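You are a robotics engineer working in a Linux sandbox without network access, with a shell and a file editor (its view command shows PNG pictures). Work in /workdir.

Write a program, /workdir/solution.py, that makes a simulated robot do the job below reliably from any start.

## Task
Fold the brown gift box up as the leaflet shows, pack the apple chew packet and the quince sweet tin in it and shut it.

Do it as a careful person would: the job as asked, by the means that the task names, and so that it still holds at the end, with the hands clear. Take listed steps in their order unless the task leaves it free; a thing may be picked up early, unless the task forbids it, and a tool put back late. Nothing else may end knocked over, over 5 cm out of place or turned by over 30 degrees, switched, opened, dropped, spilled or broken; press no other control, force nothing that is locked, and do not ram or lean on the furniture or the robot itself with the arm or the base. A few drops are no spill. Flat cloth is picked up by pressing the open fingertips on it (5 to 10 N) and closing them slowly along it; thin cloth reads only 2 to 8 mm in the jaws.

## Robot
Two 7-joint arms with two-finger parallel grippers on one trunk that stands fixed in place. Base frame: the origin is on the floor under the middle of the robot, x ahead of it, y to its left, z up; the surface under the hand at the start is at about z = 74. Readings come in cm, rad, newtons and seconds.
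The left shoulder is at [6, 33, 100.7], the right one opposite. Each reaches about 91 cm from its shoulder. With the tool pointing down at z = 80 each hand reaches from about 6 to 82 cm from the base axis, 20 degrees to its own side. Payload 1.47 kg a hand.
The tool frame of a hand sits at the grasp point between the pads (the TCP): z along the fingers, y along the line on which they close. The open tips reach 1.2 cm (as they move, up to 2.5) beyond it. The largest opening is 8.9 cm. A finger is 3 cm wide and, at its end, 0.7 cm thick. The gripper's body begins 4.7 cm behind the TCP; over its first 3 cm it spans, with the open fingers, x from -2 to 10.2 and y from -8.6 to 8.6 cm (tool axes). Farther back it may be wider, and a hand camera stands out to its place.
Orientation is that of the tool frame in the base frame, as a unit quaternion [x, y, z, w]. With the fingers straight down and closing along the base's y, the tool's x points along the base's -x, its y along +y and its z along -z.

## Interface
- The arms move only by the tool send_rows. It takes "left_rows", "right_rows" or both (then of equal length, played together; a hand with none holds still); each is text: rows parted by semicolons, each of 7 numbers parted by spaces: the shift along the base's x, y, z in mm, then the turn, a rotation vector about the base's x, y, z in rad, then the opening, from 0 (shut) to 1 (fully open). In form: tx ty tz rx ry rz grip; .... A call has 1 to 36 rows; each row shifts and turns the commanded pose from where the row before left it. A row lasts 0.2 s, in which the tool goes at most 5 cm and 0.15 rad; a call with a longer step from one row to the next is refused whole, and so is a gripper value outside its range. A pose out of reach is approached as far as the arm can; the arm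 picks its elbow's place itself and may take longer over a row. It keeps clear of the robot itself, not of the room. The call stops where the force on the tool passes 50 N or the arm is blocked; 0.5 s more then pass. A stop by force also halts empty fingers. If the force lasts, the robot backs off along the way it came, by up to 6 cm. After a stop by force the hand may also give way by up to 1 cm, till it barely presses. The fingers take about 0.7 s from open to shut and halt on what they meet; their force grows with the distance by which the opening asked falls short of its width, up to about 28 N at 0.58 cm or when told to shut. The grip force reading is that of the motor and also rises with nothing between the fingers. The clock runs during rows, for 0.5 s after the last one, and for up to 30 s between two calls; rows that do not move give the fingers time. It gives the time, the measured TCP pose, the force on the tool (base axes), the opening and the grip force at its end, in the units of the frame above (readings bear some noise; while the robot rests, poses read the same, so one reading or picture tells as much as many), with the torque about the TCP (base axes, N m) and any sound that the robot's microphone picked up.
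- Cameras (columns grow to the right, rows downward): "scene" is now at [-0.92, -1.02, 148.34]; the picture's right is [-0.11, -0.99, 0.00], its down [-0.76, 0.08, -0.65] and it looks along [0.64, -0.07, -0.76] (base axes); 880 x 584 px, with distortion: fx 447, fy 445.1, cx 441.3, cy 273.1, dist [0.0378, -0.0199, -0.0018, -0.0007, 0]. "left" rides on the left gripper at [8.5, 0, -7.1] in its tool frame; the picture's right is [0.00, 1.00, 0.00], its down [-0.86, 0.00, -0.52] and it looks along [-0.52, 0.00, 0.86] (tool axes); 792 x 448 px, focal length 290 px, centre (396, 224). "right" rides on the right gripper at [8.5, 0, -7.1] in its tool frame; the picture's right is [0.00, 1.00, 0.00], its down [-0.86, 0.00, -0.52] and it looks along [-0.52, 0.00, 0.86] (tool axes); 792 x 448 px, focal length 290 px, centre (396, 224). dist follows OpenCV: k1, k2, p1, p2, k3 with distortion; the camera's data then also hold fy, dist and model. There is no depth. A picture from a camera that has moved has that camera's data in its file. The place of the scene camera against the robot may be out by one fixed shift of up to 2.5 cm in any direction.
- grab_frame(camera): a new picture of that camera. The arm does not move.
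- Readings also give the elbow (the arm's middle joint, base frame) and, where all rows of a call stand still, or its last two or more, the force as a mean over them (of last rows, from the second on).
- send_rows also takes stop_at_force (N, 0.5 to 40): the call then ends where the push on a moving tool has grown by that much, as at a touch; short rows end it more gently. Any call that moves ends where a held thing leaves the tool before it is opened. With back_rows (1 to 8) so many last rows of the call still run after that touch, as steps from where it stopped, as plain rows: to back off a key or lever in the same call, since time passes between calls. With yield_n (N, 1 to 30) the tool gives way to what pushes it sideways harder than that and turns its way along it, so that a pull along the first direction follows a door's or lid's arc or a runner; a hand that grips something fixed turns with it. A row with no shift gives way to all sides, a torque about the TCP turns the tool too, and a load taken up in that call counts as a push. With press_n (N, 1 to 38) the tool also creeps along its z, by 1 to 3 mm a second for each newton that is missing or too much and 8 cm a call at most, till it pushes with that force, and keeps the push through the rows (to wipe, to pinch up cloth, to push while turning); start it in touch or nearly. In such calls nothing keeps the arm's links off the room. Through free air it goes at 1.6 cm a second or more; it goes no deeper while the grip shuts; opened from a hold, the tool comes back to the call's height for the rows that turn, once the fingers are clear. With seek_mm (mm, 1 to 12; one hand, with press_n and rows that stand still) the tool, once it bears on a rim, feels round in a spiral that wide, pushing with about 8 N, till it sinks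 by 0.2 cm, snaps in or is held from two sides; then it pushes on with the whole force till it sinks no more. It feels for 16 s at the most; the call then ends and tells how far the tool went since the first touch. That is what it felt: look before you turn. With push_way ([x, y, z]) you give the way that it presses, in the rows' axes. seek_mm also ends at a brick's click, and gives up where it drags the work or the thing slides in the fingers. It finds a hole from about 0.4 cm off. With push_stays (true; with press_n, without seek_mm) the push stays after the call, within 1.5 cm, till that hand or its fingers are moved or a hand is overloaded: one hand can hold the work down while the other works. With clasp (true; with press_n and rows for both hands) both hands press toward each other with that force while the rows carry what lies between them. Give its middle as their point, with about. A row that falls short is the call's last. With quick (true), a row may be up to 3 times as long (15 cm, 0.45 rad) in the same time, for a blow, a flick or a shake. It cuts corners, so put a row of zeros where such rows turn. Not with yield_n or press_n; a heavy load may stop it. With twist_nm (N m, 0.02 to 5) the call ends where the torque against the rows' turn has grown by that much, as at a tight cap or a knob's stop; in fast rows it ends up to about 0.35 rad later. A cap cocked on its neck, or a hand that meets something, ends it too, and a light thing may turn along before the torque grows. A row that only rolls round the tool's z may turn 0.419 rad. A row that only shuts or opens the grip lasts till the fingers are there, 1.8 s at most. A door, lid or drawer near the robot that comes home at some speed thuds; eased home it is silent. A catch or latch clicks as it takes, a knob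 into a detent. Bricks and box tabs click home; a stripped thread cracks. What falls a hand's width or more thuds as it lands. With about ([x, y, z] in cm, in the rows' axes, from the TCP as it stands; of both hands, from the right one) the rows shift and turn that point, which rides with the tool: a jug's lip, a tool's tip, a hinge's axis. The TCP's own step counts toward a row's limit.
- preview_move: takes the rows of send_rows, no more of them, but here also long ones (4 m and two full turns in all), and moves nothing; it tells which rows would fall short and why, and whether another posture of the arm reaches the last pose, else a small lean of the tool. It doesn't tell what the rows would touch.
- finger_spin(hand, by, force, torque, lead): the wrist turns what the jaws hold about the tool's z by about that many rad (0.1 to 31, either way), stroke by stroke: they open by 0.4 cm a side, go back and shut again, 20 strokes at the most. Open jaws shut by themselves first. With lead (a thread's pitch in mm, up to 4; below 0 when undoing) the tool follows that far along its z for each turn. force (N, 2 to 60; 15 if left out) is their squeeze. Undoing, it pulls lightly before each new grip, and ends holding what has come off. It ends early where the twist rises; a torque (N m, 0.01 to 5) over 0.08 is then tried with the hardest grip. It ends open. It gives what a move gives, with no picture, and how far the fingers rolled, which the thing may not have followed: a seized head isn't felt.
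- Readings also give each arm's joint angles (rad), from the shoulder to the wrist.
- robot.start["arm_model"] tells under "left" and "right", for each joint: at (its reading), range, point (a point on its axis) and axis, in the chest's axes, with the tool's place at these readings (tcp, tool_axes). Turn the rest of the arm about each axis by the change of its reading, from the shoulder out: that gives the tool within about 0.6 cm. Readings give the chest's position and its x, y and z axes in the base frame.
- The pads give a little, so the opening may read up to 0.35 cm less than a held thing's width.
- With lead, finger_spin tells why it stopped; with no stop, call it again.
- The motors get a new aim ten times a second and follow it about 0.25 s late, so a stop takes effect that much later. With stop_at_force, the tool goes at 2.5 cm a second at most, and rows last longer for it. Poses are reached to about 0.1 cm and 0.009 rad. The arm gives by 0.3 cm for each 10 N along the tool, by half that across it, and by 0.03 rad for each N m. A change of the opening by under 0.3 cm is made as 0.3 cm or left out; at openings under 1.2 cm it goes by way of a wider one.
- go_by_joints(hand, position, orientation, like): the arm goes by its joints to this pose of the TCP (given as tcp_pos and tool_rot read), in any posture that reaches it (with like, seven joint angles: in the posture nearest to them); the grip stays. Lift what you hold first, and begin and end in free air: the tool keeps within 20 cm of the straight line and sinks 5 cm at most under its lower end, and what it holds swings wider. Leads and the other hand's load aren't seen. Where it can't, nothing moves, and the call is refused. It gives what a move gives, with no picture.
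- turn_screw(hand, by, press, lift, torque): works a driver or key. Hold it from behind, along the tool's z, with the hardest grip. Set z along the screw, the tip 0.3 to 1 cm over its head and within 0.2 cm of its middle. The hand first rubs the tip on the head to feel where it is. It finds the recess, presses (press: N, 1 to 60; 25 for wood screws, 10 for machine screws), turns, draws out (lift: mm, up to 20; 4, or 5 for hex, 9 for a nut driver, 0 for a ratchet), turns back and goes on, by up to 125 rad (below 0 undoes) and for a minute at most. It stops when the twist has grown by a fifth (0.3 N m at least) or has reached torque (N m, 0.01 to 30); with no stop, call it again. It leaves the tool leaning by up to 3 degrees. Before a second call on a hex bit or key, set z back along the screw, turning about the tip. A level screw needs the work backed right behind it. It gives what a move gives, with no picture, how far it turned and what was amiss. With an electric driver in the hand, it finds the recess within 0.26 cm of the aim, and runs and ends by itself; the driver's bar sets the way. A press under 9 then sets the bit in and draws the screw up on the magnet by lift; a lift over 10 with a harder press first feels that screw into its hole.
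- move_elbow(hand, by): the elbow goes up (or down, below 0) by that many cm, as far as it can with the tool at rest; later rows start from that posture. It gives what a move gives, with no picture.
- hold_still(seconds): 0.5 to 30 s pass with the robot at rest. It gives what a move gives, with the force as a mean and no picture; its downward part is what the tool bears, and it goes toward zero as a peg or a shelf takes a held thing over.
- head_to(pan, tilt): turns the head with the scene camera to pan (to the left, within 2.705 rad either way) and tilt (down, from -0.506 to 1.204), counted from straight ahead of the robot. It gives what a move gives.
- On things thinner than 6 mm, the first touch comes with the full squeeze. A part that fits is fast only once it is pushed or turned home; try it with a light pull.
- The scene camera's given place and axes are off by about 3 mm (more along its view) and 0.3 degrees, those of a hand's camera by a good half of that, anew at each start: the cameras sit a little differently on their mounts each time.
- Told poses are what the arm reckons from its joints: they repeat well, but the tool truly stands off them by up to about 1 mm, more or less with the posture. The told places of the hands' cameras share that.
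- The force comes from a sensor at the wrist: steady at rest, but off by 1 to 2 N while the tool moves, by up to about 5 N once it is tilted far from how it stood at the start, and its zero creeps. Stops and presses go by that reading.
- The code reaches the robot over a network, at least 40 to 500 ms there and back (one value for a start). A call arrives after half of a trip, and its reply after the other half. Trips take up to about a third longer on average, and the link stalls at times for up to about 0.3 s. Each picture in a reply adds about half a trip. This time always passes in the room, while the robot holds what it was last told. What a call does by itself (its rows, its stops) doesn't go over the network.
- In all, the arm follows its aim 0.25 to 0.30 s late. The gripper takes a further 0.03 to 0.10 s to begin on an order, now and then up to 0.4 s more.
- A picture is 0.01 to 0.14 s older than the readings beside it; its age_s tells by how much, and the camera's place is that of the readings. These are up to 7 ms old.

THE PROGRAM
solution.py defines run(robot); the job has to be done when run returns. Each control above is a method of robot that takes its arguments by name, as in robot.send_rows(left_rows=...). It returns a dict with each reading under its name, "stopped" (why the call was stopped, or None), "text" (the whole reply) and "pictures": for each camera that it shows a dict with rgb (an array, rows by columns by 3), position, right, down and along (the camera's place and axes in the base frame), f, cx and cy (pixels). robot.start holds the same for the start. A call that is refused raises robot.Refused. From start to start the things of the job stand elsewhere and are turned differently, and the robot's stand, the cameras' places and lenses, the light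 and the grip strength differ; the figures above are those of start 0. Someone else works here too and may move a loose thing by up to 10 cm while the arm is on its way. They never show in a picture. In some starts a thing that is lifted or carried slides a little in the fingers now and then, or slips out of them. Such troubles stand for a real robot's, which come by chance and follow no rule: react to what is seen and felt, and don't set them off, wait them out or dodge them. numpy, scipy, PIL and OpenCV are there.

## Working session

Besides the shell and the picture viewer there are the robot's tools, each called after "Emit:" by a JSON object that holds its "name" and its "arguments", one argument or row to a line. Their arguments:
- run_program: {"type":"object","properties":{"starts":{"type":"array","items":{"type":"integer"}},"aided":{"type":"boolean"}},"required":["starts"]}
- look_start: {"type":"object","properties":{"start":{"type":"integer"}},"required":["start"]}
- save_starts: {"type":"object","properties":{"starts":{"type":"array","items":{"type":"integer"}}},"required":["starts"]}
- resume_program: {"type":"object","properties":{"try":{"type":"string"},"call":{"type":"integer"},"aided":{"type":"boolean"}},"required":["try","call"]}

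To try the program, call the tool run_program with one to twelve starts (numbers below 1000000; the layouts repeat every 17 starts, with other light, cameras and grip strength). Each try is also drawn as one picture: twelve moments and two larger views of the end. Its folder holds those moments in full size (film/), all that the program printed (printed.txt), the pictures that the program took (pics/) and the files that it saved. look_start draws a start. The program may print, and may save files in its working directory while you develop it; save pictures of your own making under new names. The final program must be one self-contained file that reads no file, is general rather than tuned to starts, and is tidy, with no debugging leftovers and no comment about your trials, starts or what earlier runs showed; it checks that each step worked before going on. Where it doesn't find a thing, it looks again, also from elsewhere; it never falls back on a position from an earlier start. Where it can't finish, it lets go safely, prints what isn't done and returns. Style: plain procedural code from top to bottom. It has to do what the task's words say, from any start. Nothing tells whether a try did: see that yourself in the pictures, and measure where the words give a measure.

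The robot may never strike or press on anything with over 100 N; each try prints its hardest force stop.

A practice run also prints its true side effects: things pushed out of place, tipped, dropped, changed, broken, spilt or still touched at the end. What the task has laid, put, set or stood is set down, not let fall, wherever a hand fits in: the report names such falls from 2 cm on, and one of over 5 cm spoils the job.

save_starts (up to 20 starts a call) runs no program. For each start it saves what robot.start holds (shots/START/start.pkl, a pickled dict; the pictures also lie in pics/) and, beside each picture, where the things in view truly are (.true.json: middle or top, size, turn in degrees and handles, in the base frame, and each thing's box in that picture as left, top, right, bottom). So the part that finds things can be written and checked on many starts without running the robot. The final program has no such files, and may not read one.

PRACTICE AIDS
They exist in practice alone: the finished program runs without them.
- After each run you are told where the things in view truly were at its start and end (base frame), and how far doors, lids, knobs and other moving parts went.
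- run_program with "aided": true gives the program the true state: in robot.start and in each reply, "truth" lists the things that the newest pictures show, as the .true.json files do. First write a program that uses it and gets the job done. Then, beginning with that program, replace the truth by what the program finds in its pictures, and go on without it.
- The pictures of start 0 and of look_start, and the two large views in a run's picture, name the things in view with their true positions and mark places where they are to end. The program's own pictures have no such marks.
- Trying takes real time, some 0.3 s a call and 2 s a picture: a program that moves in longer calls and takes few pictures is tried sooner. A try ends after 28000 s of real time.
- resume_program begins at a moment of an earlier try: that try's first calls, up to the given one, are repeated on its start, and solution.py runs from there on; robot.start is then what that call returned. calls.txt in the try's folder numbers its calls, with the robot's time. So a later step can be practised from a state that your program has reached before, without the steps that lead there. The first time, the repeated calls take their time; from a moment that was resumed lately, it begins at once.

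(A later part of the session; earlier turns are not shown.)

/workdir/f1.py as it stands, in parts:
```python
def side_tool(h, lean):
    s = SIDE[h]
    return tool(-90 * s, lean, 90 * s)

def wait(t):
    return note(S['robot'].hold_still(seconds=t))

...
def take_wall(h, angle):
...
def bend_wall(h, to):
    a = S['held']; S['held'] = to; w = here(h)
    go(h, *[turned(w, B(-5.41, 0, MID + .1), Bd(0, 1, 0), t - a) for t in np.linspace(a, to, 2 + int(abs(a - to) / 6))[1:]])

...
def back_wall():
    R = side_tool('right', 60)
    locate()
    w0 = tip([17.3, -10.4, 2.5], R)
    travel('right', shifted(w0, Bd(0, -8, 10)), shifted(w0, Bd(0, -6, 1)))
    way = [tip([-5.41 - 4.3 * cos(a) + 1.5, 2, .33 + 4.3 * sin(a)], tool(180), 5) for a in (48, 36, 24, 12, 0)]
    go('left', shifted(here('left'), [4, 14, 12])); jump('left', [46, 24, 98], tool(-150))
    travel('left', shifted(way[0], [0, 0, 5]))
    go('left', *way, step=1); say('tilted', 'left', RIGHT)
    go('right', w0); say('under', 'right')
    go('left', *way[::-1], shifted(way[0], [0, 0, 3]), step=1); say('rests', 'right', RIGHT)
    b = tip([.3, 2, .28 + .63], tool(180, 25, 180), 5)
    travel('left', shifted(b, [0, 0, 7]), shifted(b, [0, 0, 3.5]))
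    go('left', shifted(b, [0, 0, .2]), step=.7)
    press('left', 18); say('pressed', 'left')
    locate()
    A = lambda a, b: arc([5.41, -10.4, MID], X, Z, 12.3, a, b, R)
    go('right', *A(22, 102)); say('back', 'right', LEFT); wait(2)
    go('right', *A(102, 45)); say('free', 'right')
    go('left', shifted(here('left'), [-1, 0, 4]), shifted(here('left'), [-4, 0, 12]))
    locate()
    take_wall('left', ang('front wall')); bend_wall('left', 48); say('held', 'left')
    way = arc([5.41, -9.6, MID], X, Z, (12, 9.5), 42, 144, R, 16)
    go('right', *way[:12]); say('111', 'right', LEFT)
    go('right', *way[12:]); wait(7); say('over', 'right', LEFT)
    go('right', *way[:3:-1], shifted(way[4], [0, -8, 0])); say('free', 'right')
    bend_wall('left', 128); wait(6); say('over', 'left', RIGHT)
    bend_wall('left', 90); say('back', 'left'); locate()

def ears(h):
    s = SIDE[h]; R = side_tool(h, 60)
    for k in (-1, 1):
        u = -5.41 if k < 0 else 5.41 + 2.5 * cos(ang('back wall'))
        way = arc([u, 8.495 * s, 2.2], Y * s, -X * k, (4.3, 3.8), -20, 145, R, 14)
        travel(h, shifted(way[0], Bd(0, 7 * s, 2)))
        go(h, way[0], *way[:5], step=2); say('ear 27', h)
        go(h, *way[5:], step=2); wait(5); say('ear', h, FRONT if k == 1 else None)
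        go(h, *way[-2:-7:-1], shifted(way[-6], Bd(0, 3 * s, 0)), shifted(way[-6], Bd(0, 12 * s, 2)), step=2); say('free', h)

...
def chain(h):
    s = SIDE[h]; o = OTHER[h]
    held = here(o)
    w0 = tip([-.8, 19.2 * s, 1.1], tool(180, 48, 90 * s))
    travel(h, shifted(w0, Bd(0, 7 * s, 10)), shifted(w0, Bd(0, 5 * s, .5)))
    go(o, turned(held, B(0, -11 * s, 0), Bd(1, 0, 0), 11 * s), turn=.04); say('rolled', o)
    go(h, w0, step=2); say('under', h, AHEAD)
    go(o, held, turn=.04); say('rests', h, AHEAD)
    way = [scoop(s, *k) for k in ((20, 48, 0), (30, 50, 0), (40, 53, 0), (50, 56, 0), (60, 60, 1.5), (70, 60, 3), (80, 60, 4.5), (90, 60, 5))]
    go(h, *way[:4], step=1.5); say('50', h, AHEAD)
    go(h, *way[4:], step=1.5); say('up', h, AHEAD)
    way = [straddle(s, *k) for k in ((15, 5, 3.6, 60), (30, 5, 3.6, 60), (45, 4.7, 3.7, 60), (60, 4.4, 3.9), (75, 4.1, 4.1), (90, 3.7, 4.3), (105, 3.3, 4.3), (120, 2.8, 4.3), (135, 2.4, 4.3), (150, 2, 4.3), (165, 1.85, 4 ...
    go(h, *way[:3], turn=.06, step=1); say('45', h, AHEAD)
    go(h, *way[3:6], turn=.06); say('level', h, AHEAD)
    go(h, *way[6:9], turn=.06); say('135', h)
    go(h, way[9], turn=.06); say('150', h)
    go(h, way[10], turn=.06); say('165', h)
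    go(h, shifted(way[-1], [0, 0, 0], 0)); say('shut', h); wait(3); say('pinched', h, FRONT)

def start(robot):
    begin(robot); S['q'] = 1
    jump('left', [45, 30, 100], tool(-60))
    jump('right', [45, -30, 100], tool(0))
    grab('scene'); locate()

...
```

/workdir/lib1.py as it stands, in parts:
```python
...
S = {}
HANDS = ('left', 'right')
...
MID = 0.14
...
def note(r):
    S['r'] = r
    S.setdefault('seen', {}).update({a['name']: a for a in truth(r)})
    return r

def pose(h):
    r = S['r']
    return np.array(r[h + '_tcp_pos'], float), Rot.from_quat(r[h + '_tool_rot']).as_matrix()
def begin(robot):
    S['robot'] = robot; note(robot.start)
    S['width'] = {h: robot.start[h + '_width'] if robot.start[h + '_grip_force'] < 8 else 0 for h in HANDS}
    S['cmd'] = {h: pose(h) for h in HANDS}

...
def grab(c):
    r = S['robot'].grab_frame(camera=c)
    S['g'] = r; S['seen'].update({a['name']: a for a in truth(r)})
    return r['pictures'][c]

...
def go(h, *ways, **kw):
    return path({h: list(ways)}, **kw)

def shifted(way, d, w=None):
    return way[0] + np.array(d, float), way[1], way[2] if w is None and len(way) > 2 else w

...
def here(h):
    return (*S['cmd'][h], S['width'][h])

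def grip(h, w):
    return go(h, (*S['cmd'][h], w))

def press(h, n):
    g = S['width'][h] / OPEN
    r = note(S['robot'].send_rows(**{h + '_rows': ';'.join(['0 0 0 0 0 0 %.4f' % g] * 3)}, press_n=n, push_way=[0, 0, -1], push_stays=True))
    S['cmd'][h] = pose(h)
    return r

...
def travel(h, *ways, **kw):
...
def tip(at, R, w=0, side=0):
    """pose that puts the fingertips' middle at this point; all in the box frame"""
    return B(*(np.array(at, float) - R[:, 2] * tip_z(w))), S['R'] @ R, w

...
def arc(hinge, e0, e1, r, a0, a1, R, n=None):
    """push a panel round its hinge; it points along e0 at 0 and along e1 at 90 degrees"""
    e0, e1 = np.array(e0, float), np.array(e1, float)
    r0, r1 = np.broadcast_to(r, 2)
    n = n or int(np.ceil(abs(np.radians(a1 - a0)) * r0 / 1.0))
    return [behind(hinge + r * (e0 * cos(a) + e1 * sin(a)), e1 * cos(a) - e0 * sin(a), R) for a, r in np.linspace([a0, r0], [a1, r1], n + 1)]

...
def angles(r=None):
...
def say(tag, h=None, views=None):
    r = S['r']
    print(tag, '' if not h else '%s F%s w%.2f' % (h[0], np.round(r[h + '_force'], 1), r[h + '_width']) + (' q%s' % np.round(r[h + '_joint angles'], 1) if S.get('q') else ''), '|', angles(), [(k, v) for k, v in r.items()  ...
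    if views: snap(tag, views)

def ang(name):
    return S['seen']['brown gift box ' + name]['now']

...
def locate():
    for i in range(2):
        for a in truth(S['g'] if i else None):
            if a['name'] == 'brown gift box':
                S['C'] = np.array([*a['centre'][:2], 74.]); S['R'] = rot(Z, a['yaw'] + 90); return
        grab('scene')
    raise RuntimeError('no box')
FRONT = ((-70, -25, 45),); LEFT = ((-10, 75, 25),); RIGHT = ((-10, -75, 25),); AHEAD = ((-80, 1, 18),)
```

View /workdir/runs/019_start0/film.png

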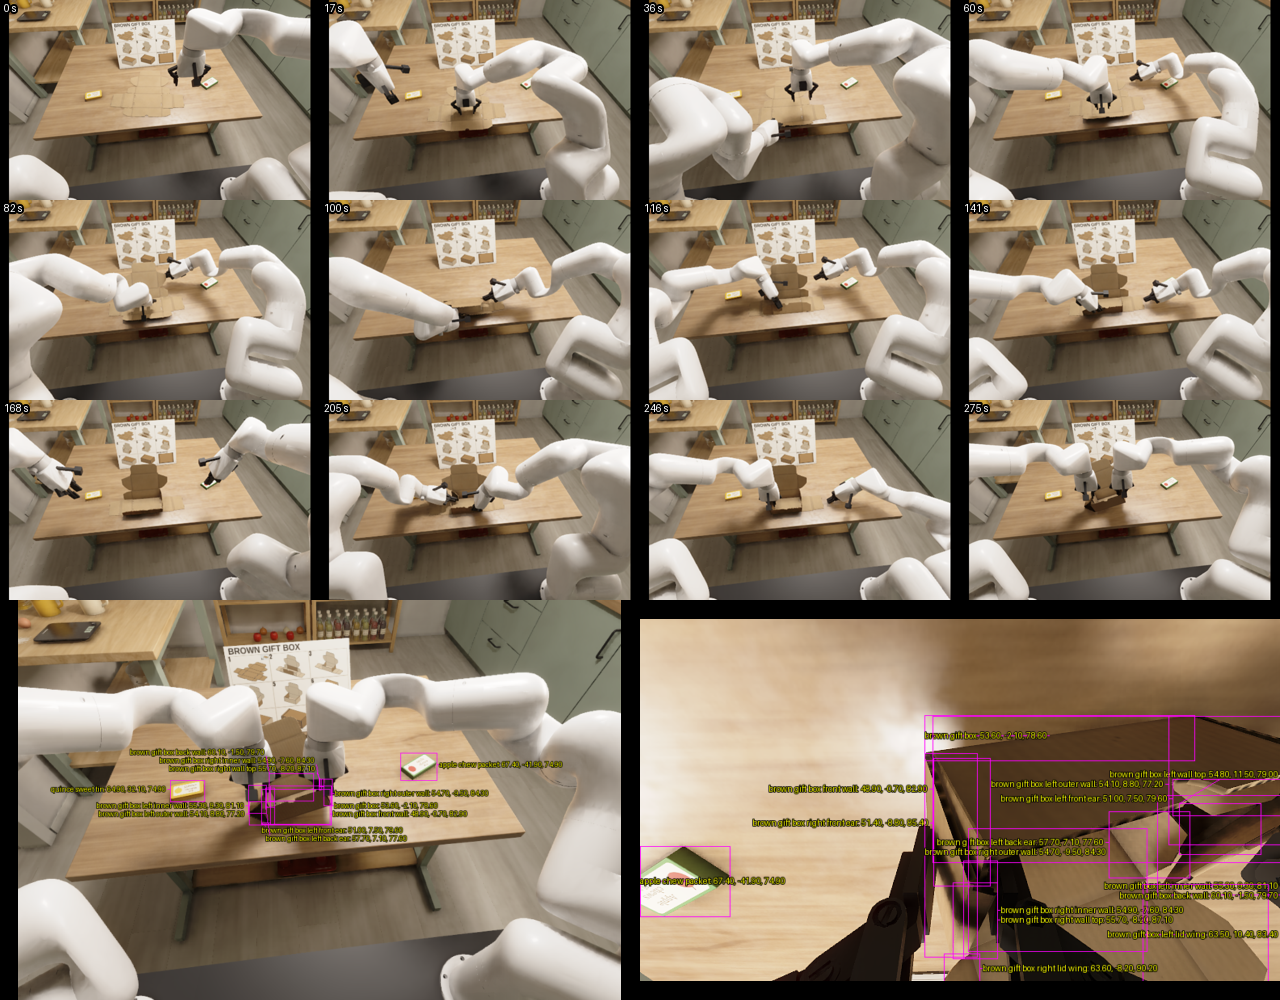

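```bash
cd /workdir; python - <<'E'
s=open('f1.py').read()
a=s.index("    take_wall('left', ang('front wall')); bend_wall('left', 48)"); b=s.index("def ears(h)")
s=s[:a]+'''    b = tip([0, 17.3, .28 + 1.07], side_tool('left', 40), 6)
    travel('left', shifted(b, [0, 0, 8]), shifted(b, [0, 0, .4]))
    press('left', 20); say('pressed', 'left')
    way = arc([5.41, -9.6, MID], X, Z, (12, 9.5), 42, 126, R, 12) + [arc([5.41, -v, MID], X, Z, 9.5, a, a, R, 1)[0] for a, v in ((132, 9.3), (138, 8.7), (144, 7.9), (150, 7), (156, 6.5))]
    go('right', *way[:13]); say('126', 'right', LEFT)
    go('right', *way[13:16]); say('144', 'right', LEFT)
    go('right', *way[16:]); wait(7); say('over', 'right', LEFT); look('over')
    go('right', *way[:4:-1], shifted(way[5], [0, -8, 0])); say('free', 'right')
    go('left', shifted(here('left'), [0, 0, 4]), shifted(here('left'), [-6, 0, 10]))
    locate()
    take_wall('left', ang('front wall'))
    bend_wall('left', 128); wait(6); say('over', 'left', RIGHT)
    bend_wall('left', 90); say('back', 'left'); locate()

def look(tag):
    grab('scene'); print('   seen', angles(S['g']))

'''+s[b:]
s=s.replace("""say('shut', h); wait(3); say('pinched', h, FRONT)""","""say('shut', h)
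    for i in range(3):
        go(h, shifted(here(h), [0, 0, -.4])); say('down', h)
    wait(2); say('pinched', h, FRONT); grab(h)
    grip(h, 1.5); say('eased', h); grip(h, 2.5); say('eased', h); grip(h, 0); say('again', h)""")
open('f1.py','w').write(s)
s=open('lib1.py').read()
s=s.replace("""    S['r'] = r
""","""    S['r'] = r
    heard = [l for l in r['text'].replace(';', '\\n').split('\\n') if re.search('sound|click|thud|hear|snap', l)]
    if heard: print('   HEARD', heard, [k for k in r if not k.startswith(HANDS)])
""",1)
open('lib1.py','w').write(s)
E
cat lib1.py f1.py > solution.py; timeout 550 python rep.py 0 2>&1 | cut -c1-230 | sed -n '14,200p' | sed 's/ q\[[^]]*\]//'
```

```text
tilted l F[-0.6  0.   1.6] w5.01 | box [53.48, 0.06, 76.45] -0.2 t25 FW=26 
under r F[ 0.  0. -0.] w-0.17 | box [53.49, 0.06, 76.44] -0.2 t25 FW=26 
rests r F[ 0.1 -0.1 -0.3] w-0.17 | box [53.85, 0.06, 75.47] -0.2 t14 FW=34 
pressed l F[ 4.6  0.9 18. ] w5.03 | box [53.97, 0.08, 74.15] 0.1 t0 FW=35 BW=16 lid=7 Rwing=14 
back r F[ 1.5 -0.4 -0.3] w-0.18 | box [53.94, 0.08, 74.15] -0.1 t0 FW=36 BW=93 lid=9 Rwing=13 
free r F[ 0.  0. -0.] w-0.17 | box [53.94, 0.08, 74.14] -0.1 t0 FW=36 BW=49 Rwing=6 
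   off left [ 0.02  0.02 -0.51] 0.1
pressed l F[ 0.1 -3.5 19.9] w6.04 | box [53.93, 0.08, 74.14] -0.1 t0 FW=36 BW=47 Rwing=5 
  [rep] call 40 HITS right-1:bracket>right lid wing right-1:link>right lid wing
126 r F[ 1.  -1.2  0.9] w-0.18 | box [53.87, 0.18, 74.14] -0.2 t0 FW=36 BW=119 lid=6 Rwing=12 
144 r F[ 2.5 -7.6  5.5] w-0.18 | box [53.6, 0.23, 74.14] -1.0 t0 FW=36 BW=131 lid=18 Lbe=-4 Rbe=-4 Rwing=22 
over r F[-1.  -3.4 13.3] w-0.18 | box [53.31, 0.36, 74.14] -1.9 t0 FW=28 BW=132 lid=55 flap=-2 Lbe=-6 Rbe=-6 Rwing=10 
   seen box [53.31, 0.36, 74.14] -1.9 t0 FW=28 BW=132 lid=55 flap=-2 Lbe=-6 Rbe=-6 Rwing=10
free r F[ 0. -0.  0.] w-0.17 | box [53.31, 0.35, 74.14] -1.9 t0 FW=35 BW=84 lid=31 Rwing=8 
  [rep] call 47 HITS left>j7 left>reach
   off left [-0.01 -0.07 -0.66] 0.2
  [rep] call 48 HITS left>reach
round l F[ 0. -0. -0.] w3.40 | box [53.32, 0.34, 74.14] -1.9 t0 FW=36 BW=82 lid=31 Rwing=7 
  [rep] call 49 HITS left>reach
pinched l F[-0.1  0.1  0.1] w0.27 | box [53.39, 0.31, 74.3] -2.0 t2 FW=43 BW=80 lid=30 Rwing=7 
  [rep] call 50 HITS left>reach
   seat stopped in row 7:  du 0.06 r 3.74
  [rep] call 51 HITS left>reach
  [rep] call 52 HITS left>j7 left:body>left lid wing
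over l F[-0.4  0.2  1.8] w0.27 | box [53.48, 0.34, 74.22] -1.9 t1 FW=127 BW=56 lid=26 Rwing=7 
  [rep] call 54 HITS left:body>left lid wing
back l F[-0.2  0.1  0.1] w0.27 | box [53.43, 0.33, 74.22] -1.9 t1 FW=89 BW=72 lid=29 Rwing=7 
ear 27 r F[-1.2 -0.8 -0. ] w-0.18 | box [53.51, 0.4, 74.22] -1.4 t1 FW=89 BW=76 lid=29 Rfe=24 Rwing=7 
ear r F[ 0.8 -0.9  0.3] w-0.18 | box [53.41, 0.38, 74.22] -2.0 t1 FW=89 BW=77 lid=30 Rfe=141 Rwing=7 
free r F[-0. -0.  0.] w-0.17 | box [53.43, 0.36, 74.22] -1.9 t1 FW=89 BW=77 lid=30 Rfe=86 Rwing=7 
ear 27 r F[ 1.2 -0.6 -0.1] w-0.18 | box [53.38, 0.36, 74.22] -2.2 t1 FW=89 BW=92 lid=30 Rfe=85 Rbe=18 Rwing=7 
  [rep] call 62 HITS left:body>tuck flap right:cam>right lid wing
ear r F[-1.3 -2.1  2.8] w-0.18 | box [53.54, 0.54, 74.23] -1.2 t1 FW=89 BW=79 lid=42 Rfe=84 Rbe=137 Rwing=13 
  [rep] call 64 HITS right:cam>right lid wing
free r F[-0. -0.  0.] w-0.17 | box [53.43, 0.43, 74.22] -1.9 t1 FW=89 BW=81 lid=31 Rfe=84 Rbe=83 Rwing=8 
let go  | box [53.49, 0.43, 74.14] -2.1 t0 FW=77 BW=80 lid=30 Rfe=84 Rbe=82 Rwing=7 
round r F[ 0.  0. -0.] w3.40 | box [53.49, 0.43, 74.14] -2.1 t0 FW=75 BW=80 lid=30 Rfe=83 Rbe=82 Rwing=7 
pinched r F[-0.  -0.  -0.2] w0.27 | box [53.51, 0.44, 74.31] -2.1 t2 FW=74 BW=79 lid=30 Rfe=83 Rbe=81 Rwing=7 
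   seat stopped in row 8:  du 0.00 r 2.88
ear 27 l F[-1.5  0.4  0. ] w-0.18 | box [53.59, 0.38, 74.2] -2.6 t1 FW=89 BW=79 lid=30 Lfe=24 Rfe=82 Rbe=80 Rwing=7 
ear l F[0.8 1.  0.1] w-0.18 | box [53.47, 0.41, 74.2] -1.9 t1 FW=89 BW=78 lid=30 Lfe=142 Rfe=82 Rbe=80 Rwing=7 
free l F[0. 0. 0.] w-0.17 | box [53.51, 0.41, 74.2] -2.1 t1 FW=89 BW=79 lid=30 Lfe=86 Rfe=82 Rbe=80 Rwing=7 
ear 27 l F[ 1.4  0.4 -0.2] w-0.18 | box [53.43, 0.45, 74.2] -1.7 t1 FW=90 BW=92 lid=30 Lfe=86 Lbe=18 Rfe=82 Rbe=80 Rwing=7 
  [rep] call 82 HITS left:cam>left lid wing
ear l F[-1.2  2.6  2.4] w-0.18 | box [53.59, 0.2, 74.2] -2.8 t1 FW=89 BW=80 lid=45 Lfe=84 Lbe=136 Lwing=6 Rfe=82 Rbe=79 Rwing=7 
  [rep] call 84 HITS left:cam>left lid wing
free l F[0. 0. 0.] w-0.17 | box [53.51, 0.34, 74.19] -2.1 t1 FW=89 BW=81 lid=31 Lfe=84 Lbe=83 Rfe=82 Rbe=79 Rwing=7 
  [rep] call 85 HITS left>j7
rolled r F[-0.1  0.2  0.2] w0.27 | box [53.5, 0.08, 76.2] -2.0 t10 FW=89 BW=79 lid=30 Lfe=83 Lbe=82 Rfe=81 Rbe=79 Rwing=7 Rout=7 Rtop=2 
under l F[-0. -0. -0.] w-0.17 | box [53.5, 0.06, 76.17] -2.0 t10 FW=89 BW=79 lid=30 Lfe=83 Lbe=82 Rfe=81 Rbe=79 Rwing=7 Rout=7 Rtop=2 
rests l F[ 0.1  1.1 -0.5] w-0.18 | box [53.51, 0.29, 74.21] -2.1 t0 FW=90 BW=78 lid=30 Lfe=83 Lbe=81 Lout=12 Ltop=7 Lin=6 Rfe=81 Rbe=79 Rwing=7 
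50 l F[ 0.3  0.9 -0.9] w-0.18 | box [53.51, 0.38, 74.3] -2.1 t1 FW=90 BW=78 lid=30 Lfe=86 Lbe=81 Lout=40 Ltop=9 Lin=8 Rfe=81 Rbe=79 Rwing=7 
up l F[0.1 1.1 0.5] w5.01 | box [53.51, 0.34, 74.23] -2.1 t1 FW=90 BW=76 lid=30 Lfe=89 Lbe=87 Lout=84 Ltop=7 Lin=6 Rfe=81 Rbe=79 Rwing=7 
45 l F[0.5 2.9 1.5] w5.60 | box [53.51, 0.26, 74.18] -2.2 t0 FW=90 BW=76 lid=30 Lfe=90 Lbe=91 Lout=91 Ltop=24 Lin=17 Rfe=81 Rbe=79 Rwing=7 
  [rep] call 92 HITS left:plug>left lid wing
level l F[0.  4.6 6.3] w5.83 | box [53.55, 0.14, 74.16] -2.9 t0 FW=90 BW=76 lid=32 Lfe=90 Lbe=96 Lout=91 Ltop=60 Lin=24 Rfe=81 Rbe=79 Rwing=7 
  [rep] call 93 HITS left:plug>left lid wing left>j7
135 l F[-3.5 14.5 21.1] w4.09 | box [53.66, -0.11, 74.24] -4.0 t1 FW=89 BW=73 lid=44 Lfe=89 Lbe=88 Lout=88 Ltop=57 Lin=79 Rfe=81 Rbe=78 Rwing=7 
  [rep] call 94 HITS left:plug>left lid wing left>j7
150 l F[-5.8 14.4 28. ] w3.23 | box [53.68, -0.11, 74.28] -4.1 t1 FW=88 BW=73 lid=47 Lfe=89 Lbe=89 Lout=89 Ltop=47 Lin=105 Rfe=81 Rbe=78 Rwing=7 
  [rep] call 95 HITS left:plug>left lid wing left:body>tuck flap left>j7
165 l F[-6.5 -3.7 35.6] w2.45 | box [53.72, -0.07, 74.22] -4.4 t1 FW=89 BW=73 lid=48 flap=-6 Lfe=89 Lbe=89 Lout=89 Ltop=44 Lin=114 Rfe=81 Rbe=78 Rwing=7 
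  [rep] call 96 HITS left:body>tuck flap left:plug>left lid wing
shut l F[ -6.3 -19.3  40.1] w2.09 | box [53.75, 0.11, 74.17] -4.9 t0 FW=90 BW=73 lid=49 flap=-14 Lfe=89 Lbe=89 Lout=89 Ltop=43 Lin=116 Rfe=81 Rbe=78 Rwing=7 
  [rep] call 97 HITS left:body>tuck flap left:plug>left lid wing
stopped force
down l F[-5.6 -0.9  4.1] w2.05 | box [53.79, 0.15, 74.22] -3.3 t1 FW=88 BW=73 lid=47 flap=-5 Lfe=89 Lbe=89 Lout=89 Ltop=42 Lin=115 Rfe=81 Rbe=78 Rwing=7 
  [rep] call 98 HITS left:body>tuck flap left:plug>left lid wing
down l F[-6.7 -0.4 13.2] w2.00 | box [53.79, 0.16, 74.19] -3.4 t0 FW=89 BW=74 lid=47 flap=-4 Lfe=89 Lbe=89 Lout=89 Ltop=43 Lin=116 Rfe=81 Rbe=78 Rwing=7 
  [rep] call 99 HITS left:body>tuck flap left:plug>left lid wing left>j7
down l F[-7.2 -0.5 21.9] w1.95 | box [53.79, 0.15, 74.16] -3.4 t0 FW=89 BW=74 lid=46 flap=-4 Lfe=89 Lbe=89 Lout=89 Ltop=43 Lin=116 Rfe=81 Rbe=78 Rwing=7 
pinched l F[-6.9  0.7 21.7] w1.84 | box [53.77, 0.12, 74.16] -3.4 t0 FW=89 BW=74 lid=46 flap=-5 Lfe=89 Lbe=89 Lout=89 Ltop=44 Lin=117 Rfe=81 Rbe=78 Rwing=7 
  [rep] call 102 HITS left:body>tuck flap left:plug>left lid wing left>j7
eased l F[-6.9  0.3 21.5] w1.87 | box [53.77, 0.12, 74.16] -3.4 t0 FW=89 BW=75 lid=46 flap=-5 Lfe=89 Lbe=89 Lout=89 Ltop=45 Lin=116 Rfe=81 Rbe=78 Rwing=7 
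  [rep] call 103 HITS left:body>tuck flap left:plug>left lid wing left>j7
eased l F[-6.1 -0.7 18.3] w2.55 | box [53.77, 0.11, 74.22] -3.4 t1 FW=89 BW=75 lid=47 flap=-6 Lfe=89 Lbe=89 Lout=89 Ltop=45 Lin=111 Rfe=81 Rbe=78 Rwing=7 
  [rep] call 104 HITS left:body>tuck flap left:plug>left lid wing left>j7
again l F[-6.2  0.1 17.9] w1.84 | box [53.77, 0.1, 74.23] -3.4 t1 FW=88 BW=75 lid=47 flap=-6 Lfe=89 Lbe=89 Lout=89 Ltop=46 Lin=117 Rfe=81 Rbe=78 Rwing=7 
  [rep] call 105 HITS left:body>tuck flap left:plug>left lid wing
  [rep] call 106 HITS left:body>tuck flap left:plug>left lid wing
  [rep] call 107 HITS left:body>tuck flap left:plug>left lid wing
  [rep] call 108 HITS left:body>tuck flap left:plug>left lid wing right>j7
  [rep] call 109 HITS left:body>tuck flap left:plug>left lid wing left>j7 left:plug>lid
rolled l F[-1.5 -0.5  9.7] w1.03 | box [54.56, -0.18, 76.52] -3.5 t14 FW=81 BW=80 lid=45 flap=-10 Lfe=89 Lbe=90 Lout=90 Ltop=54 Lin=121 Rfe=81 Rbe=78 Rwing=7 
  [rep] call 110 HITS left:plug>lid left:body>tuck flap left:plug>left lid wing right1:knuckle>right inner wall
under r F[-0.1 -5.5  1.4] w-0.18 | box [54.74, -0.03, 76.36] -3.6 t14 FW=81 BW=80 lid=44 flap=-9 Lfe=90 Lbe=90 Lout=90 Ltop=52 Lin=123 Rfe=81 Rbe=78 Rwing=7 
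  [rep] call 111 HITS left:body>tuck flap left:plug>left lid wing right1:knuckle>right inner wall left:plug>lid left>j7 right1:bracket>right inner wall
rests r F[ 0.9 -3.4  0.4] w-0.18 | box [54.85, -0.29, 74.83] -3.3 t4 FW=80 BW=80 lid=49 flap=-12 Lfe=89 Lbe=89 Lout=90 Ltop=54 Lin=122 Rfe=81 Rbe=78 Rwing=7 Rout=9 Rtop=9 Rin=8 
  [rep] call 112 HITS left:plug>lid left:body>tuck flap left:plug>left lid wing right1:bracket>right inner wall
50 r F[ 0.2 -1.7 -0.6] w-0.18 | box [55.14, -0.34, 74.95] -2.9 t5 FW=80 BW=80 lid=50 flap=-13 Lfe=89 Lbe=89 Lout=90 Ltop=55 Lin=121 Rfe=81 Rbe=78 Rwing=7 Rout=39 Rtop=8 Rin=7 
  [rep] call 113 HITS left:plug>lid left:body>tuck flap left:plug>left lid wing
stopped force
up r F[  0.2 -17.6  -3.9] w4.93 | box [55.15, -0.24, 75.59] -3.9 t8 FW=80 BW=81 lid=50 flap=-14 Lfe=89 Lbe=89 Lout=90 Ltop=59 Lin=118 Rfe=83 Rbe=83 Rwing=4 Rout=64 Rtop=3 
  [rep] call 114 HITS left:plug>lid left:body>tuck flap left:plug>left lid wing
stopped force
45 r F[ -1.5 -17.6  -4.5] w5.33 | box [55.06, -0.32, 75.82] -5.0 t9 FW=80 BW=81 lid=51 flap=-14 Lfe=89 Lbe=89 Lout=90 Ltop=62 Lin=115 Rfe=84 Rbe=84 Rout=66 
  [rep] call 115 HITS left:plug>lid left:body>tuck flap left:plug>left lid wing
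stopped force
level r F[ -1.9 -17.   -4.7] w5.73 | box [55.02, -0.37, 75.92] -5.7 t10 FW=81 BW=82 lid=51 flap=-14 Lfe=89 Lbe=89 Lout=90 Ltop=63 Lin=114 Rfe=84 Rbe=84 Rout=66 
  [rep] call 116 HITS left:plug>lid left:body>tuck flap left:plug>left lid wing
stopped force
135 r F[ -0.8 -15.9  -3.6] w5.31 | box [55.07, -0.29, 75.75] -5.5 t9 FW=81 BW=82 lid=50 flap=-14 Lfe=89 Lbe=89 Lout=90 Ltop=56 Lin=121 Rfe=84 Rbe=84 Rout=63 Rtop=4 Rin=3 
  [rep] call 117 HITS left:plug>lid left:body>tuck flap left:plug>left lid wing
stopped force
150 r F[  2.2 -15.    1.3] w3.05 | box [55.26, -0.05, 75.14] -4.2 t6 FW=81 BW=81 lid=52 flap=-13 Lfe=89 Lbe=89 Lout=90 Ltop=52 Lin=124 Rfe=84 Rbe=83 Rout=58 Rtop=10 Rin=8 
  [rep] call 118 HITS left:plug>lid left:body>tuck flap left:plug>left lid wing
stopped force
165 r F[  2.7 -16.1   4.7] w1.98 | box [55.39, 0.17, 74.76] -3.5 t4 FW=81 BW=80 lid=52 flap=-13 Lfe=90 Lbe=90 Lout=90 Ltop=50 Lin=125 Rfe=84 Rbe=83 Rout=58 Rtop=12 Rin=9 
  [rep] call 119 HITS left:body>tuck flap left:plug>left lid wing right1:bracket>right inner wall left:plug>lid
stopped force
shut r F[  1.  -15.7   4. ] w-0.20 | box [55.67, 0.27, 74.73] -2.1 t4 FW=81 BW=80 lid=52 flap=-12 Lfe=90 Lbe=90 Lout=90 Ltop=50 Lin=125 Rfe=83 Rbe=83 Rwing=8 Rout=57 Rtop=13 Rin=10 
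  [rep] call 120 HITS left:body>tuck flap left:plug>left lid wing right1:bracket>right inner wall
down r F[ -0.6 -18.1   6.7] w-0.21 | box [55.67, 0.26, 74.63] -2.1 t4 FW=81 BW=80 lid=52 flap=-12 Lfe=90 Lbe=90 Lout=90 Ltop=49 Lin=125 Rfe=83 Rbe=83 Rwing=8 Rout=56 Rtop=13 Rin=11 
  [rep] call 121 HITS left:body>tuck flap left:plug>left lid wing right1:bracket>right inner wall
down r F[ -1.8 -20.2   8.6] w-0.21 | box [55.67, 0.27, 74.53] -2.1 t4 FW=81 BW=80 lid=52 flap=-12 Lfe=90 Lbe=90 Lout=90 Ltop=49 Lin=125 Rfe=83 Rbe=82 Rwing=8 Rout=56 Rtop=14 Rin=11 
  [rep] call 122 HITS left:body>tuck flap left:plug>left lid wing right1:bracket>right inner wall right1:knuckle>right inner wall
down r F[ -3.  -20.3  12.6] w-0.21 | box [55.69, 0.29, 74.45] -2.1 t3 FW=81 BW=80 lid=51 flap=-12 Lfe=89 Lbe=90 Lout=90 Ltop=49 Lin=126 Rfe=83 Rbe=82 Rwing=8 Rout=55 Rtop=15 Rin=11 
pinched r F[ -2.4 -20.6  10.7] w-0.21 | box [55.71, 0.31, 74.43] -2.1 t3 FW=81 BW=80 lid=51 flap=-12 Lfe=89 Lbe=90 Lout=90 Ltop=48 Lin=126 Rfe=83 Rbe=82 Rwing=9 Rout=55 Rtop=15 Rin=11 
  [rep] call 125 HITS left:body>tuck flap left:plug>left lid wing right1:knuckle>right inner wall right1:bracket>right inner wall
eased r F[ -2.2 -32.3   8.6] w1.23 | box [55.77, 0.51, 74.54] -2.3 t3 FW=81 BW=80 lid=51 flap=-11 Lfe=90 Lbe=90 Lout=90 Ltop=48 Lin=126 Rfe=83 Rbe=82 Rwing=8 Rout=56 Rtop=15 Rin=9 
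  [rep] call 126 HITS left:body>tuck flap left:plug>left lid wing right1:knuckle>right inner wall right1:bracket>right inner wall
eased r F[ -2.7 -39.3   9. ] w2.19 | box [55.79, 0.6, 74.66] -2.4 t3 FW=81 BW=80 lid=51 flap=-11 Lfe=90 Lbe=90 Lout=90 Ltop=47 Lin=127 Rfe=83 Rbe=82 Rwing=8 Rout=57 Rtop=14 Rin=8 
  [rep] call 127 HITS left:body>tuck flap left:plug>left lid wing right1:knuckle>right inner wall right1:bracket>right inner wall
again r F[  0.1 -17.7   9.8] w-0.20 | box [55.82, 0.4, 74.38] -1.9 t3 FW=81 BW=80 lid=51 flap=-11 Lfe=90 Lbe=90 Lout=90 Ltop=47 Lin=127 Rfe=83 Rbe=82 Rwing=9 Rout=55 Rtop=15 Rin=12 
  [rep] call 128 HITS left:body>tuck flap left:plug>left lid wing right1:knuckle>right inner wall left>j7
  [rep] call 129 HITS left:body>tuck flap left:plug>left lid wing right1:knuckle>right inner wall right1:bracket>right inner wall
  [rep] call 130 HITS right1:knuckle>right inner wall right1:bracket>right inner wall
  [rep] call 131 HITS right1:bracket>right inner wall right1:knuckle>right inner wall
end  | box [50.8, 0.69, 78.96] -12.7 t43 FW=76 BW=76 lid=29 Lfe=89 Lbe=89 Lout=88 Ltop=42 Lin=100 Rfe=82 Rbe=81 Rwing=22 Rout=44 Rtop=4 Rin=4 
sim 230 s in 69 s
```

```bash
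cd /workdir; grep -h -E "(BW|FW)=1[2-9][0-9]" runs/*/printed.txt | sed 's/ q\[[^]]*\]//' | cut -c1-170; ls runs
```

```text
over r F[ 1.7 -1.8  0.4] w0.00 | box [56.1, 0.6, 75.6] -3.0 t16 Rwing=29 FW=53 lid=2 BW=132 
over l F[ 6.1  2.  19.4] w0.33 | box [54.2, 1.1, 74.1] -1.0 t0 FW=125 BW=71 Rwing=14 
over l F[0.1 0.6 3.7] w0.26 | box [54.0, 0.0, 74.1] 0.0 t0 FW=128 BW=69 Rwing=11 
002_start8
003_start8
004_start8
005_start8
006_start8
007_start8
008_start8
009_start8
010_start8
011_start8
012_start8
013_start8
014_start8
015_start8
016_start0
016_start11
017_start0
017_start11
017_start14
017_start5
018_start0
019_start0
```

```bash
cd /workdir; cat > x1.py <<'E'
def run(robot):
    begin(robot); grab('scene'); locate(); S['width'] = {'left': 5, 'right': 0}
    print(robot.start['text'])
    R = side_tool('right', 60)
    go('left', shifted(here('left'), [-1, 0, 4]), shifted(here('left'), [-4, 0, 12]))
    b = tip([0, 17.3, .28 + 1.07], side_tool('left', 40), 6)
    travel('left', shifted(b, [0, 0, 8]), shifted(b, [0, 0, .4]))
    press('left', 20); say('pressed', 'left')
    way = arc([5.41, -9.6, MID], X, Z, (12, 9.5), 42, 126, R, 12) + [arc([5.41, -v, MID], X, Z, 9.5, a, a, R, 1)[0] for a, v in ((132, 9.3), (138, 8.7), (144, 7.9), (150, 7), (156, 6.5))]
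    go('right', *way[:13]); say('126', 'right', LEFT)
    for i in range(13, 18):
        go('right', way[i]); say(str(i), 'right', LEFT); look('')
        if ang('lid') > 15: break
    wait(7); say('over', 'right', LEFT); look('over')
    go('right', *way[i:4:-1], shifted(way[5], [0, -8, 0])); say('free', 'right'); look('')
E
cat lib1.py f1.py x1.py > solution.py
```

```text
(no output)
```

Emit:
{"name": "resume_program", "arguments": {
  "try": "019_start0",
  "call": 36,
  "aided": true
}}

```text
start 0: the program ran to its end; ended at 110 s after 20 calls; force stops 0; side effects: gift box left inner is still touched; picture: runs/020_start0/film.png
truly, at the start (base frame, cm): brown gift box middle [57.8, -0.6, 74.1], turned -97.0 degrees; apple chew packet middle [67.4, -41.9, 74.9], turned -60.0 degrees; brown gift box inside top [58.2, -0.7, 74.3], turned -97.0 degrees; quince sweet tin middle [64.9, 32.1, 74.9], turned -80.0 degrees; brown gift box right front ear middle [48.3, -10.4, 74.1], turned to -0.0 degrees (shut 90.0, open 0.0); brown gift box right inner wall middle [55.6, -19.1, 74.1], turned to 0.0 degrees (shut 90.0, open 0.0); brown gift box right wall top middle [56.0, -15.8, 74.1], turned to 0.0 degrees (shut 90.0, open 0.0); brown gift box right outer wall middle [56.4, -12.4, 74.1], turned to -0.0 degrees (shut 90.0, open 0.0); brown gift box front wall middle [49.5, 0.4, 74.1], turned to 0.0 degrees (shut 90.0, open 0.0); brown gift box right back ear middle [64.8, -12.4, 74.1], turned to 0.0 degrees (shut 90.0, open 0.0); brown gift box back wall middle [66.2, -1.6, 74.1], turned to -0.0 degrees (shut 90.0, open 0.0); brown gift box right lid wing middle [73.3, -12.5, 74.1], turned to 0.0 degrees (shut 90.0, open 0.0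); brown gift box left front ear middle [50.9, 11.2, 74.1], turned to -0.0 degrees (shut 90.0, open 0.0); brown gift box left outer wall middle [59.3, 11.2, 74.1], turned to -0.0 degrees (shut 90.0, open 0.0); brown gift box lid middle [74.5, -2.6, 74.1], turned to -0.0 degrees (shut 90.0, open 0.0); brown gift box left back ear middle [67.4, 9.2, 74.1], turned to 0.0 degrees (shut 90.0, open 0.0)
truly, at the end (base frame, cm): brown gift box middle [53.7, 0.2, 74.2], turned -91.0 degrees; apple chew packet middle [67.4, -41.9, 74.9], turned -60.0 degrees; brown gift box inside top [54.1, 0.2, 74.3], turned -91.0 degrees; quince sweet tin middle [64.9, 32.1, 74.9], turned -80.0 degrees; brown gift box left inner wall middle [54.1, 18.9, 74.1], turned to 0.3 degrees (shut 90.0, open 0.0); brown gift box left wall top middle [54.0, 15.5, 74.1], turned to -0.3 degrees (shut 90.0, open 0.0); brown gift box left outer wall middle [53.9, 12.1, 74.2], turned to 0.0 degrees (shut 90.0, open 0.0); brown gift box left back ear middle [59.8, 11.0, 77.0], turned to -5.2 degrees (shut 90.0, open 0.0); brown gift box right lid wing middle [58.7, -9.5, 85.6], turned to 31.9 degrees (shut 90.0, open 0.0); brown gift box left front ear middle [45.9, 11.3, 75.5], turned to 0.0 degrees (shut 90.0, open 0.0); brown gift box right back ear middle [59.4, -10.7, 77.0], turned to -5.2 degrees (shut 90.0, open 0.0); brown gift box left lid wing middle [60.3, 10.1, 85.5], turned to 0.2 degrees (shut 90.0, open 0.0); brown gift box right inner wall middle [53.3, -18.4, 74.2], turned to -0.0 degrees (shut 90.0, open 0.0); brown gift box right wall top middle [53.4, -15.0, 74.2], turned to 0.0 degrees (shut 90.0, open 0.0); brown gift box right outer wall middle [53.5, -11.6, 74.2], turned to 0.0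 degrees (shut 90.0, open 0.0); brown gift box back wall middle [59.4, 0.1, 77.2], turned to 84.3 degrees (shut 90.0, open 0.0)
truly, parts that move: brown gift box right front ear turns from 90 (shut) to 0 (open) degrees: -0 at the start, -0 to -0 on the way, 0 at the end; brown gift box right inner wall turns from 90 (shut) to 0 (open) degrees: 0 at the start, 0 to 0 on the way, -0 at the end; brown gift box right wall top turns from 90 (shut) to 0 (open) degrees: 0 at the start, 0 to 0 on the way, 0 at the end; brown gift box right outer wall turns from 90 (shut) to 0 (open) degrees: -0 at the start, -0 to -0 on the way, 0 at the end; brown gift box front wall turns from 90 (shut) to 0 (open) degrees: 0 at the start, 0 to 67.7 on the way, 28.2 at the end; brown gift box right back ear turns from 90 (shut) to 0 (open) degrees: 0 at the start, -17.1 to 0 on the way, -5.2 at the end; brown gift box back wall turns from 90 (shut) to 0 (open) degrees: -0 at the start, -0.3 to 92 on the way, 84.3 at the end; brown gift box right lid wing turns from 90 (shut) to 0 (open) degrees: 0 at the start, 0 to 57.6 on the way, 31.9 at the end
clock: 81.8
left_tcp_pos: [53.63, 1.99, 76.93]
left_tool_rot: [-0.002, 0.976, 0.0, 0.22]
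left_force: [-3.0, 4.1, 17.4]
left_still pressing with: 18
left_moment: [0.29, 0.18, 0.06]
left_width: 5.15
left_grip_force: 4.3
left_joint angles: [0.731, 0.501, -0.161, 2.108, -0.798, 0.239, -1.782]
left_elbow: [20.39, 21.19, 123.9]
right_tcp_pos: [69.22, -12.41, 82.76]
right_tool_rot: [0.614, 0.613, 0.352, -0.351]
right_force: [-0.4, -0.1, 0.0]
right_moment: [0.05, -0.05, -0.03]
right_width: 0.0
right_grip_force: 23.2
right_joint angles: [-0.398, 0.986, 0.635, 1.438, 0.663, 0.944, -2.011]
right_elbow: [31.91, -40.5, 113.4]
right joints allow a turn about the tool's z of: [5.236, -1.745]
chest position: [-0.04, 0.02, 100.7]
chest axes: [[1.0, 0.0, 0.0004], [0.0, 1.0, -0.0001], [-0.0004, 0.0001, 1.0]]
head pan, tilt: [-0.11, 0.867]
stopped stopped in row 3 (left hand): the held thing left the tool; the comman
pressed l F[-5.9  3.1 19.7] w6.20 | box [54.0, 0.1, 74.2] 0.0 t0 Rwing=11 BW=45 
126 r F[ 1.3 -1.6  0.3] w0.00 | box [53.9, 0.1, 74.2] 0.0 t0 Rwing=23 lid=4 
13 r F[ 1.4 -2.2  0.5] w0.00 | box [53.9, 0.1, 74.2] 0.0 t0 Rwing=26 lid=4 
   seen box [53.9, 0.1, 74.2] 0.0 t0 Rwing=26 lid=4
14 r F[ 0.7 -1.9  1.3] w0.00 | box [53.9, 0.1, 74.2] 0.0 t0 Rwing=21 lid=4 
   seen box [53.9, 0.1, 74.2] 0.0 t0 Rwing=21 lid=4
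15 r F[ 2.2 -4.3  2.3] w0.00 | box [53.8, 0.1, 74.2] 0.0 t0 Rwing=24 lid=6 
   seen box [53.8, 0.1, 74.2] 0.0 t0 Rwing=24 lid=6
16 r F[ 1.7 -9.   3.5] w0.00 | box [53.8, 0.1, 74.2] -1.0 t0 Rwing=42 Rbe=-4 Lbe=-4 lid=10 
   seen box [53.8, 0.1, 74.2] -1.0 t0 Rwing=43 Rbe=-5 Lbe=-5 lid=10
17 r F[  1.3 -13.1   7.7] w0.00 | box [53.7, 0.2, 74.1] -1.0 t0 Rwing=58 Rbe=-8 Lbe=-8 lid=15 
   seen box [53.7, 0.2, 74.1] -1.0 t0 Rwing=58 Rbe=-9 Lbe=-9 lid=15
over r F[  0.5 -12.4   4.2] w0.00 | box [53.7, 0.2, 74.2] -1.0 t0 Rwing=58 Rbe=-17 Lbe=-17 lid=12 
   seen box [53.7, 0.2, 74.2] -1.0 t0 Rwing=58 Rbe=-17 Lbe=-17 lid=12
free r F[-0.5  0.3 -0.1] w0.00 | box [53.7, 0.3, 74.2] -1.0 t0 Lbe=-5 Rwing=32 Rbe=-5 BW=84 
   seen box [53.7, 0.2, 74.2] -1.0 t0 Lbe=-5 Rwing=32 Rbe=-5 BW=84
```

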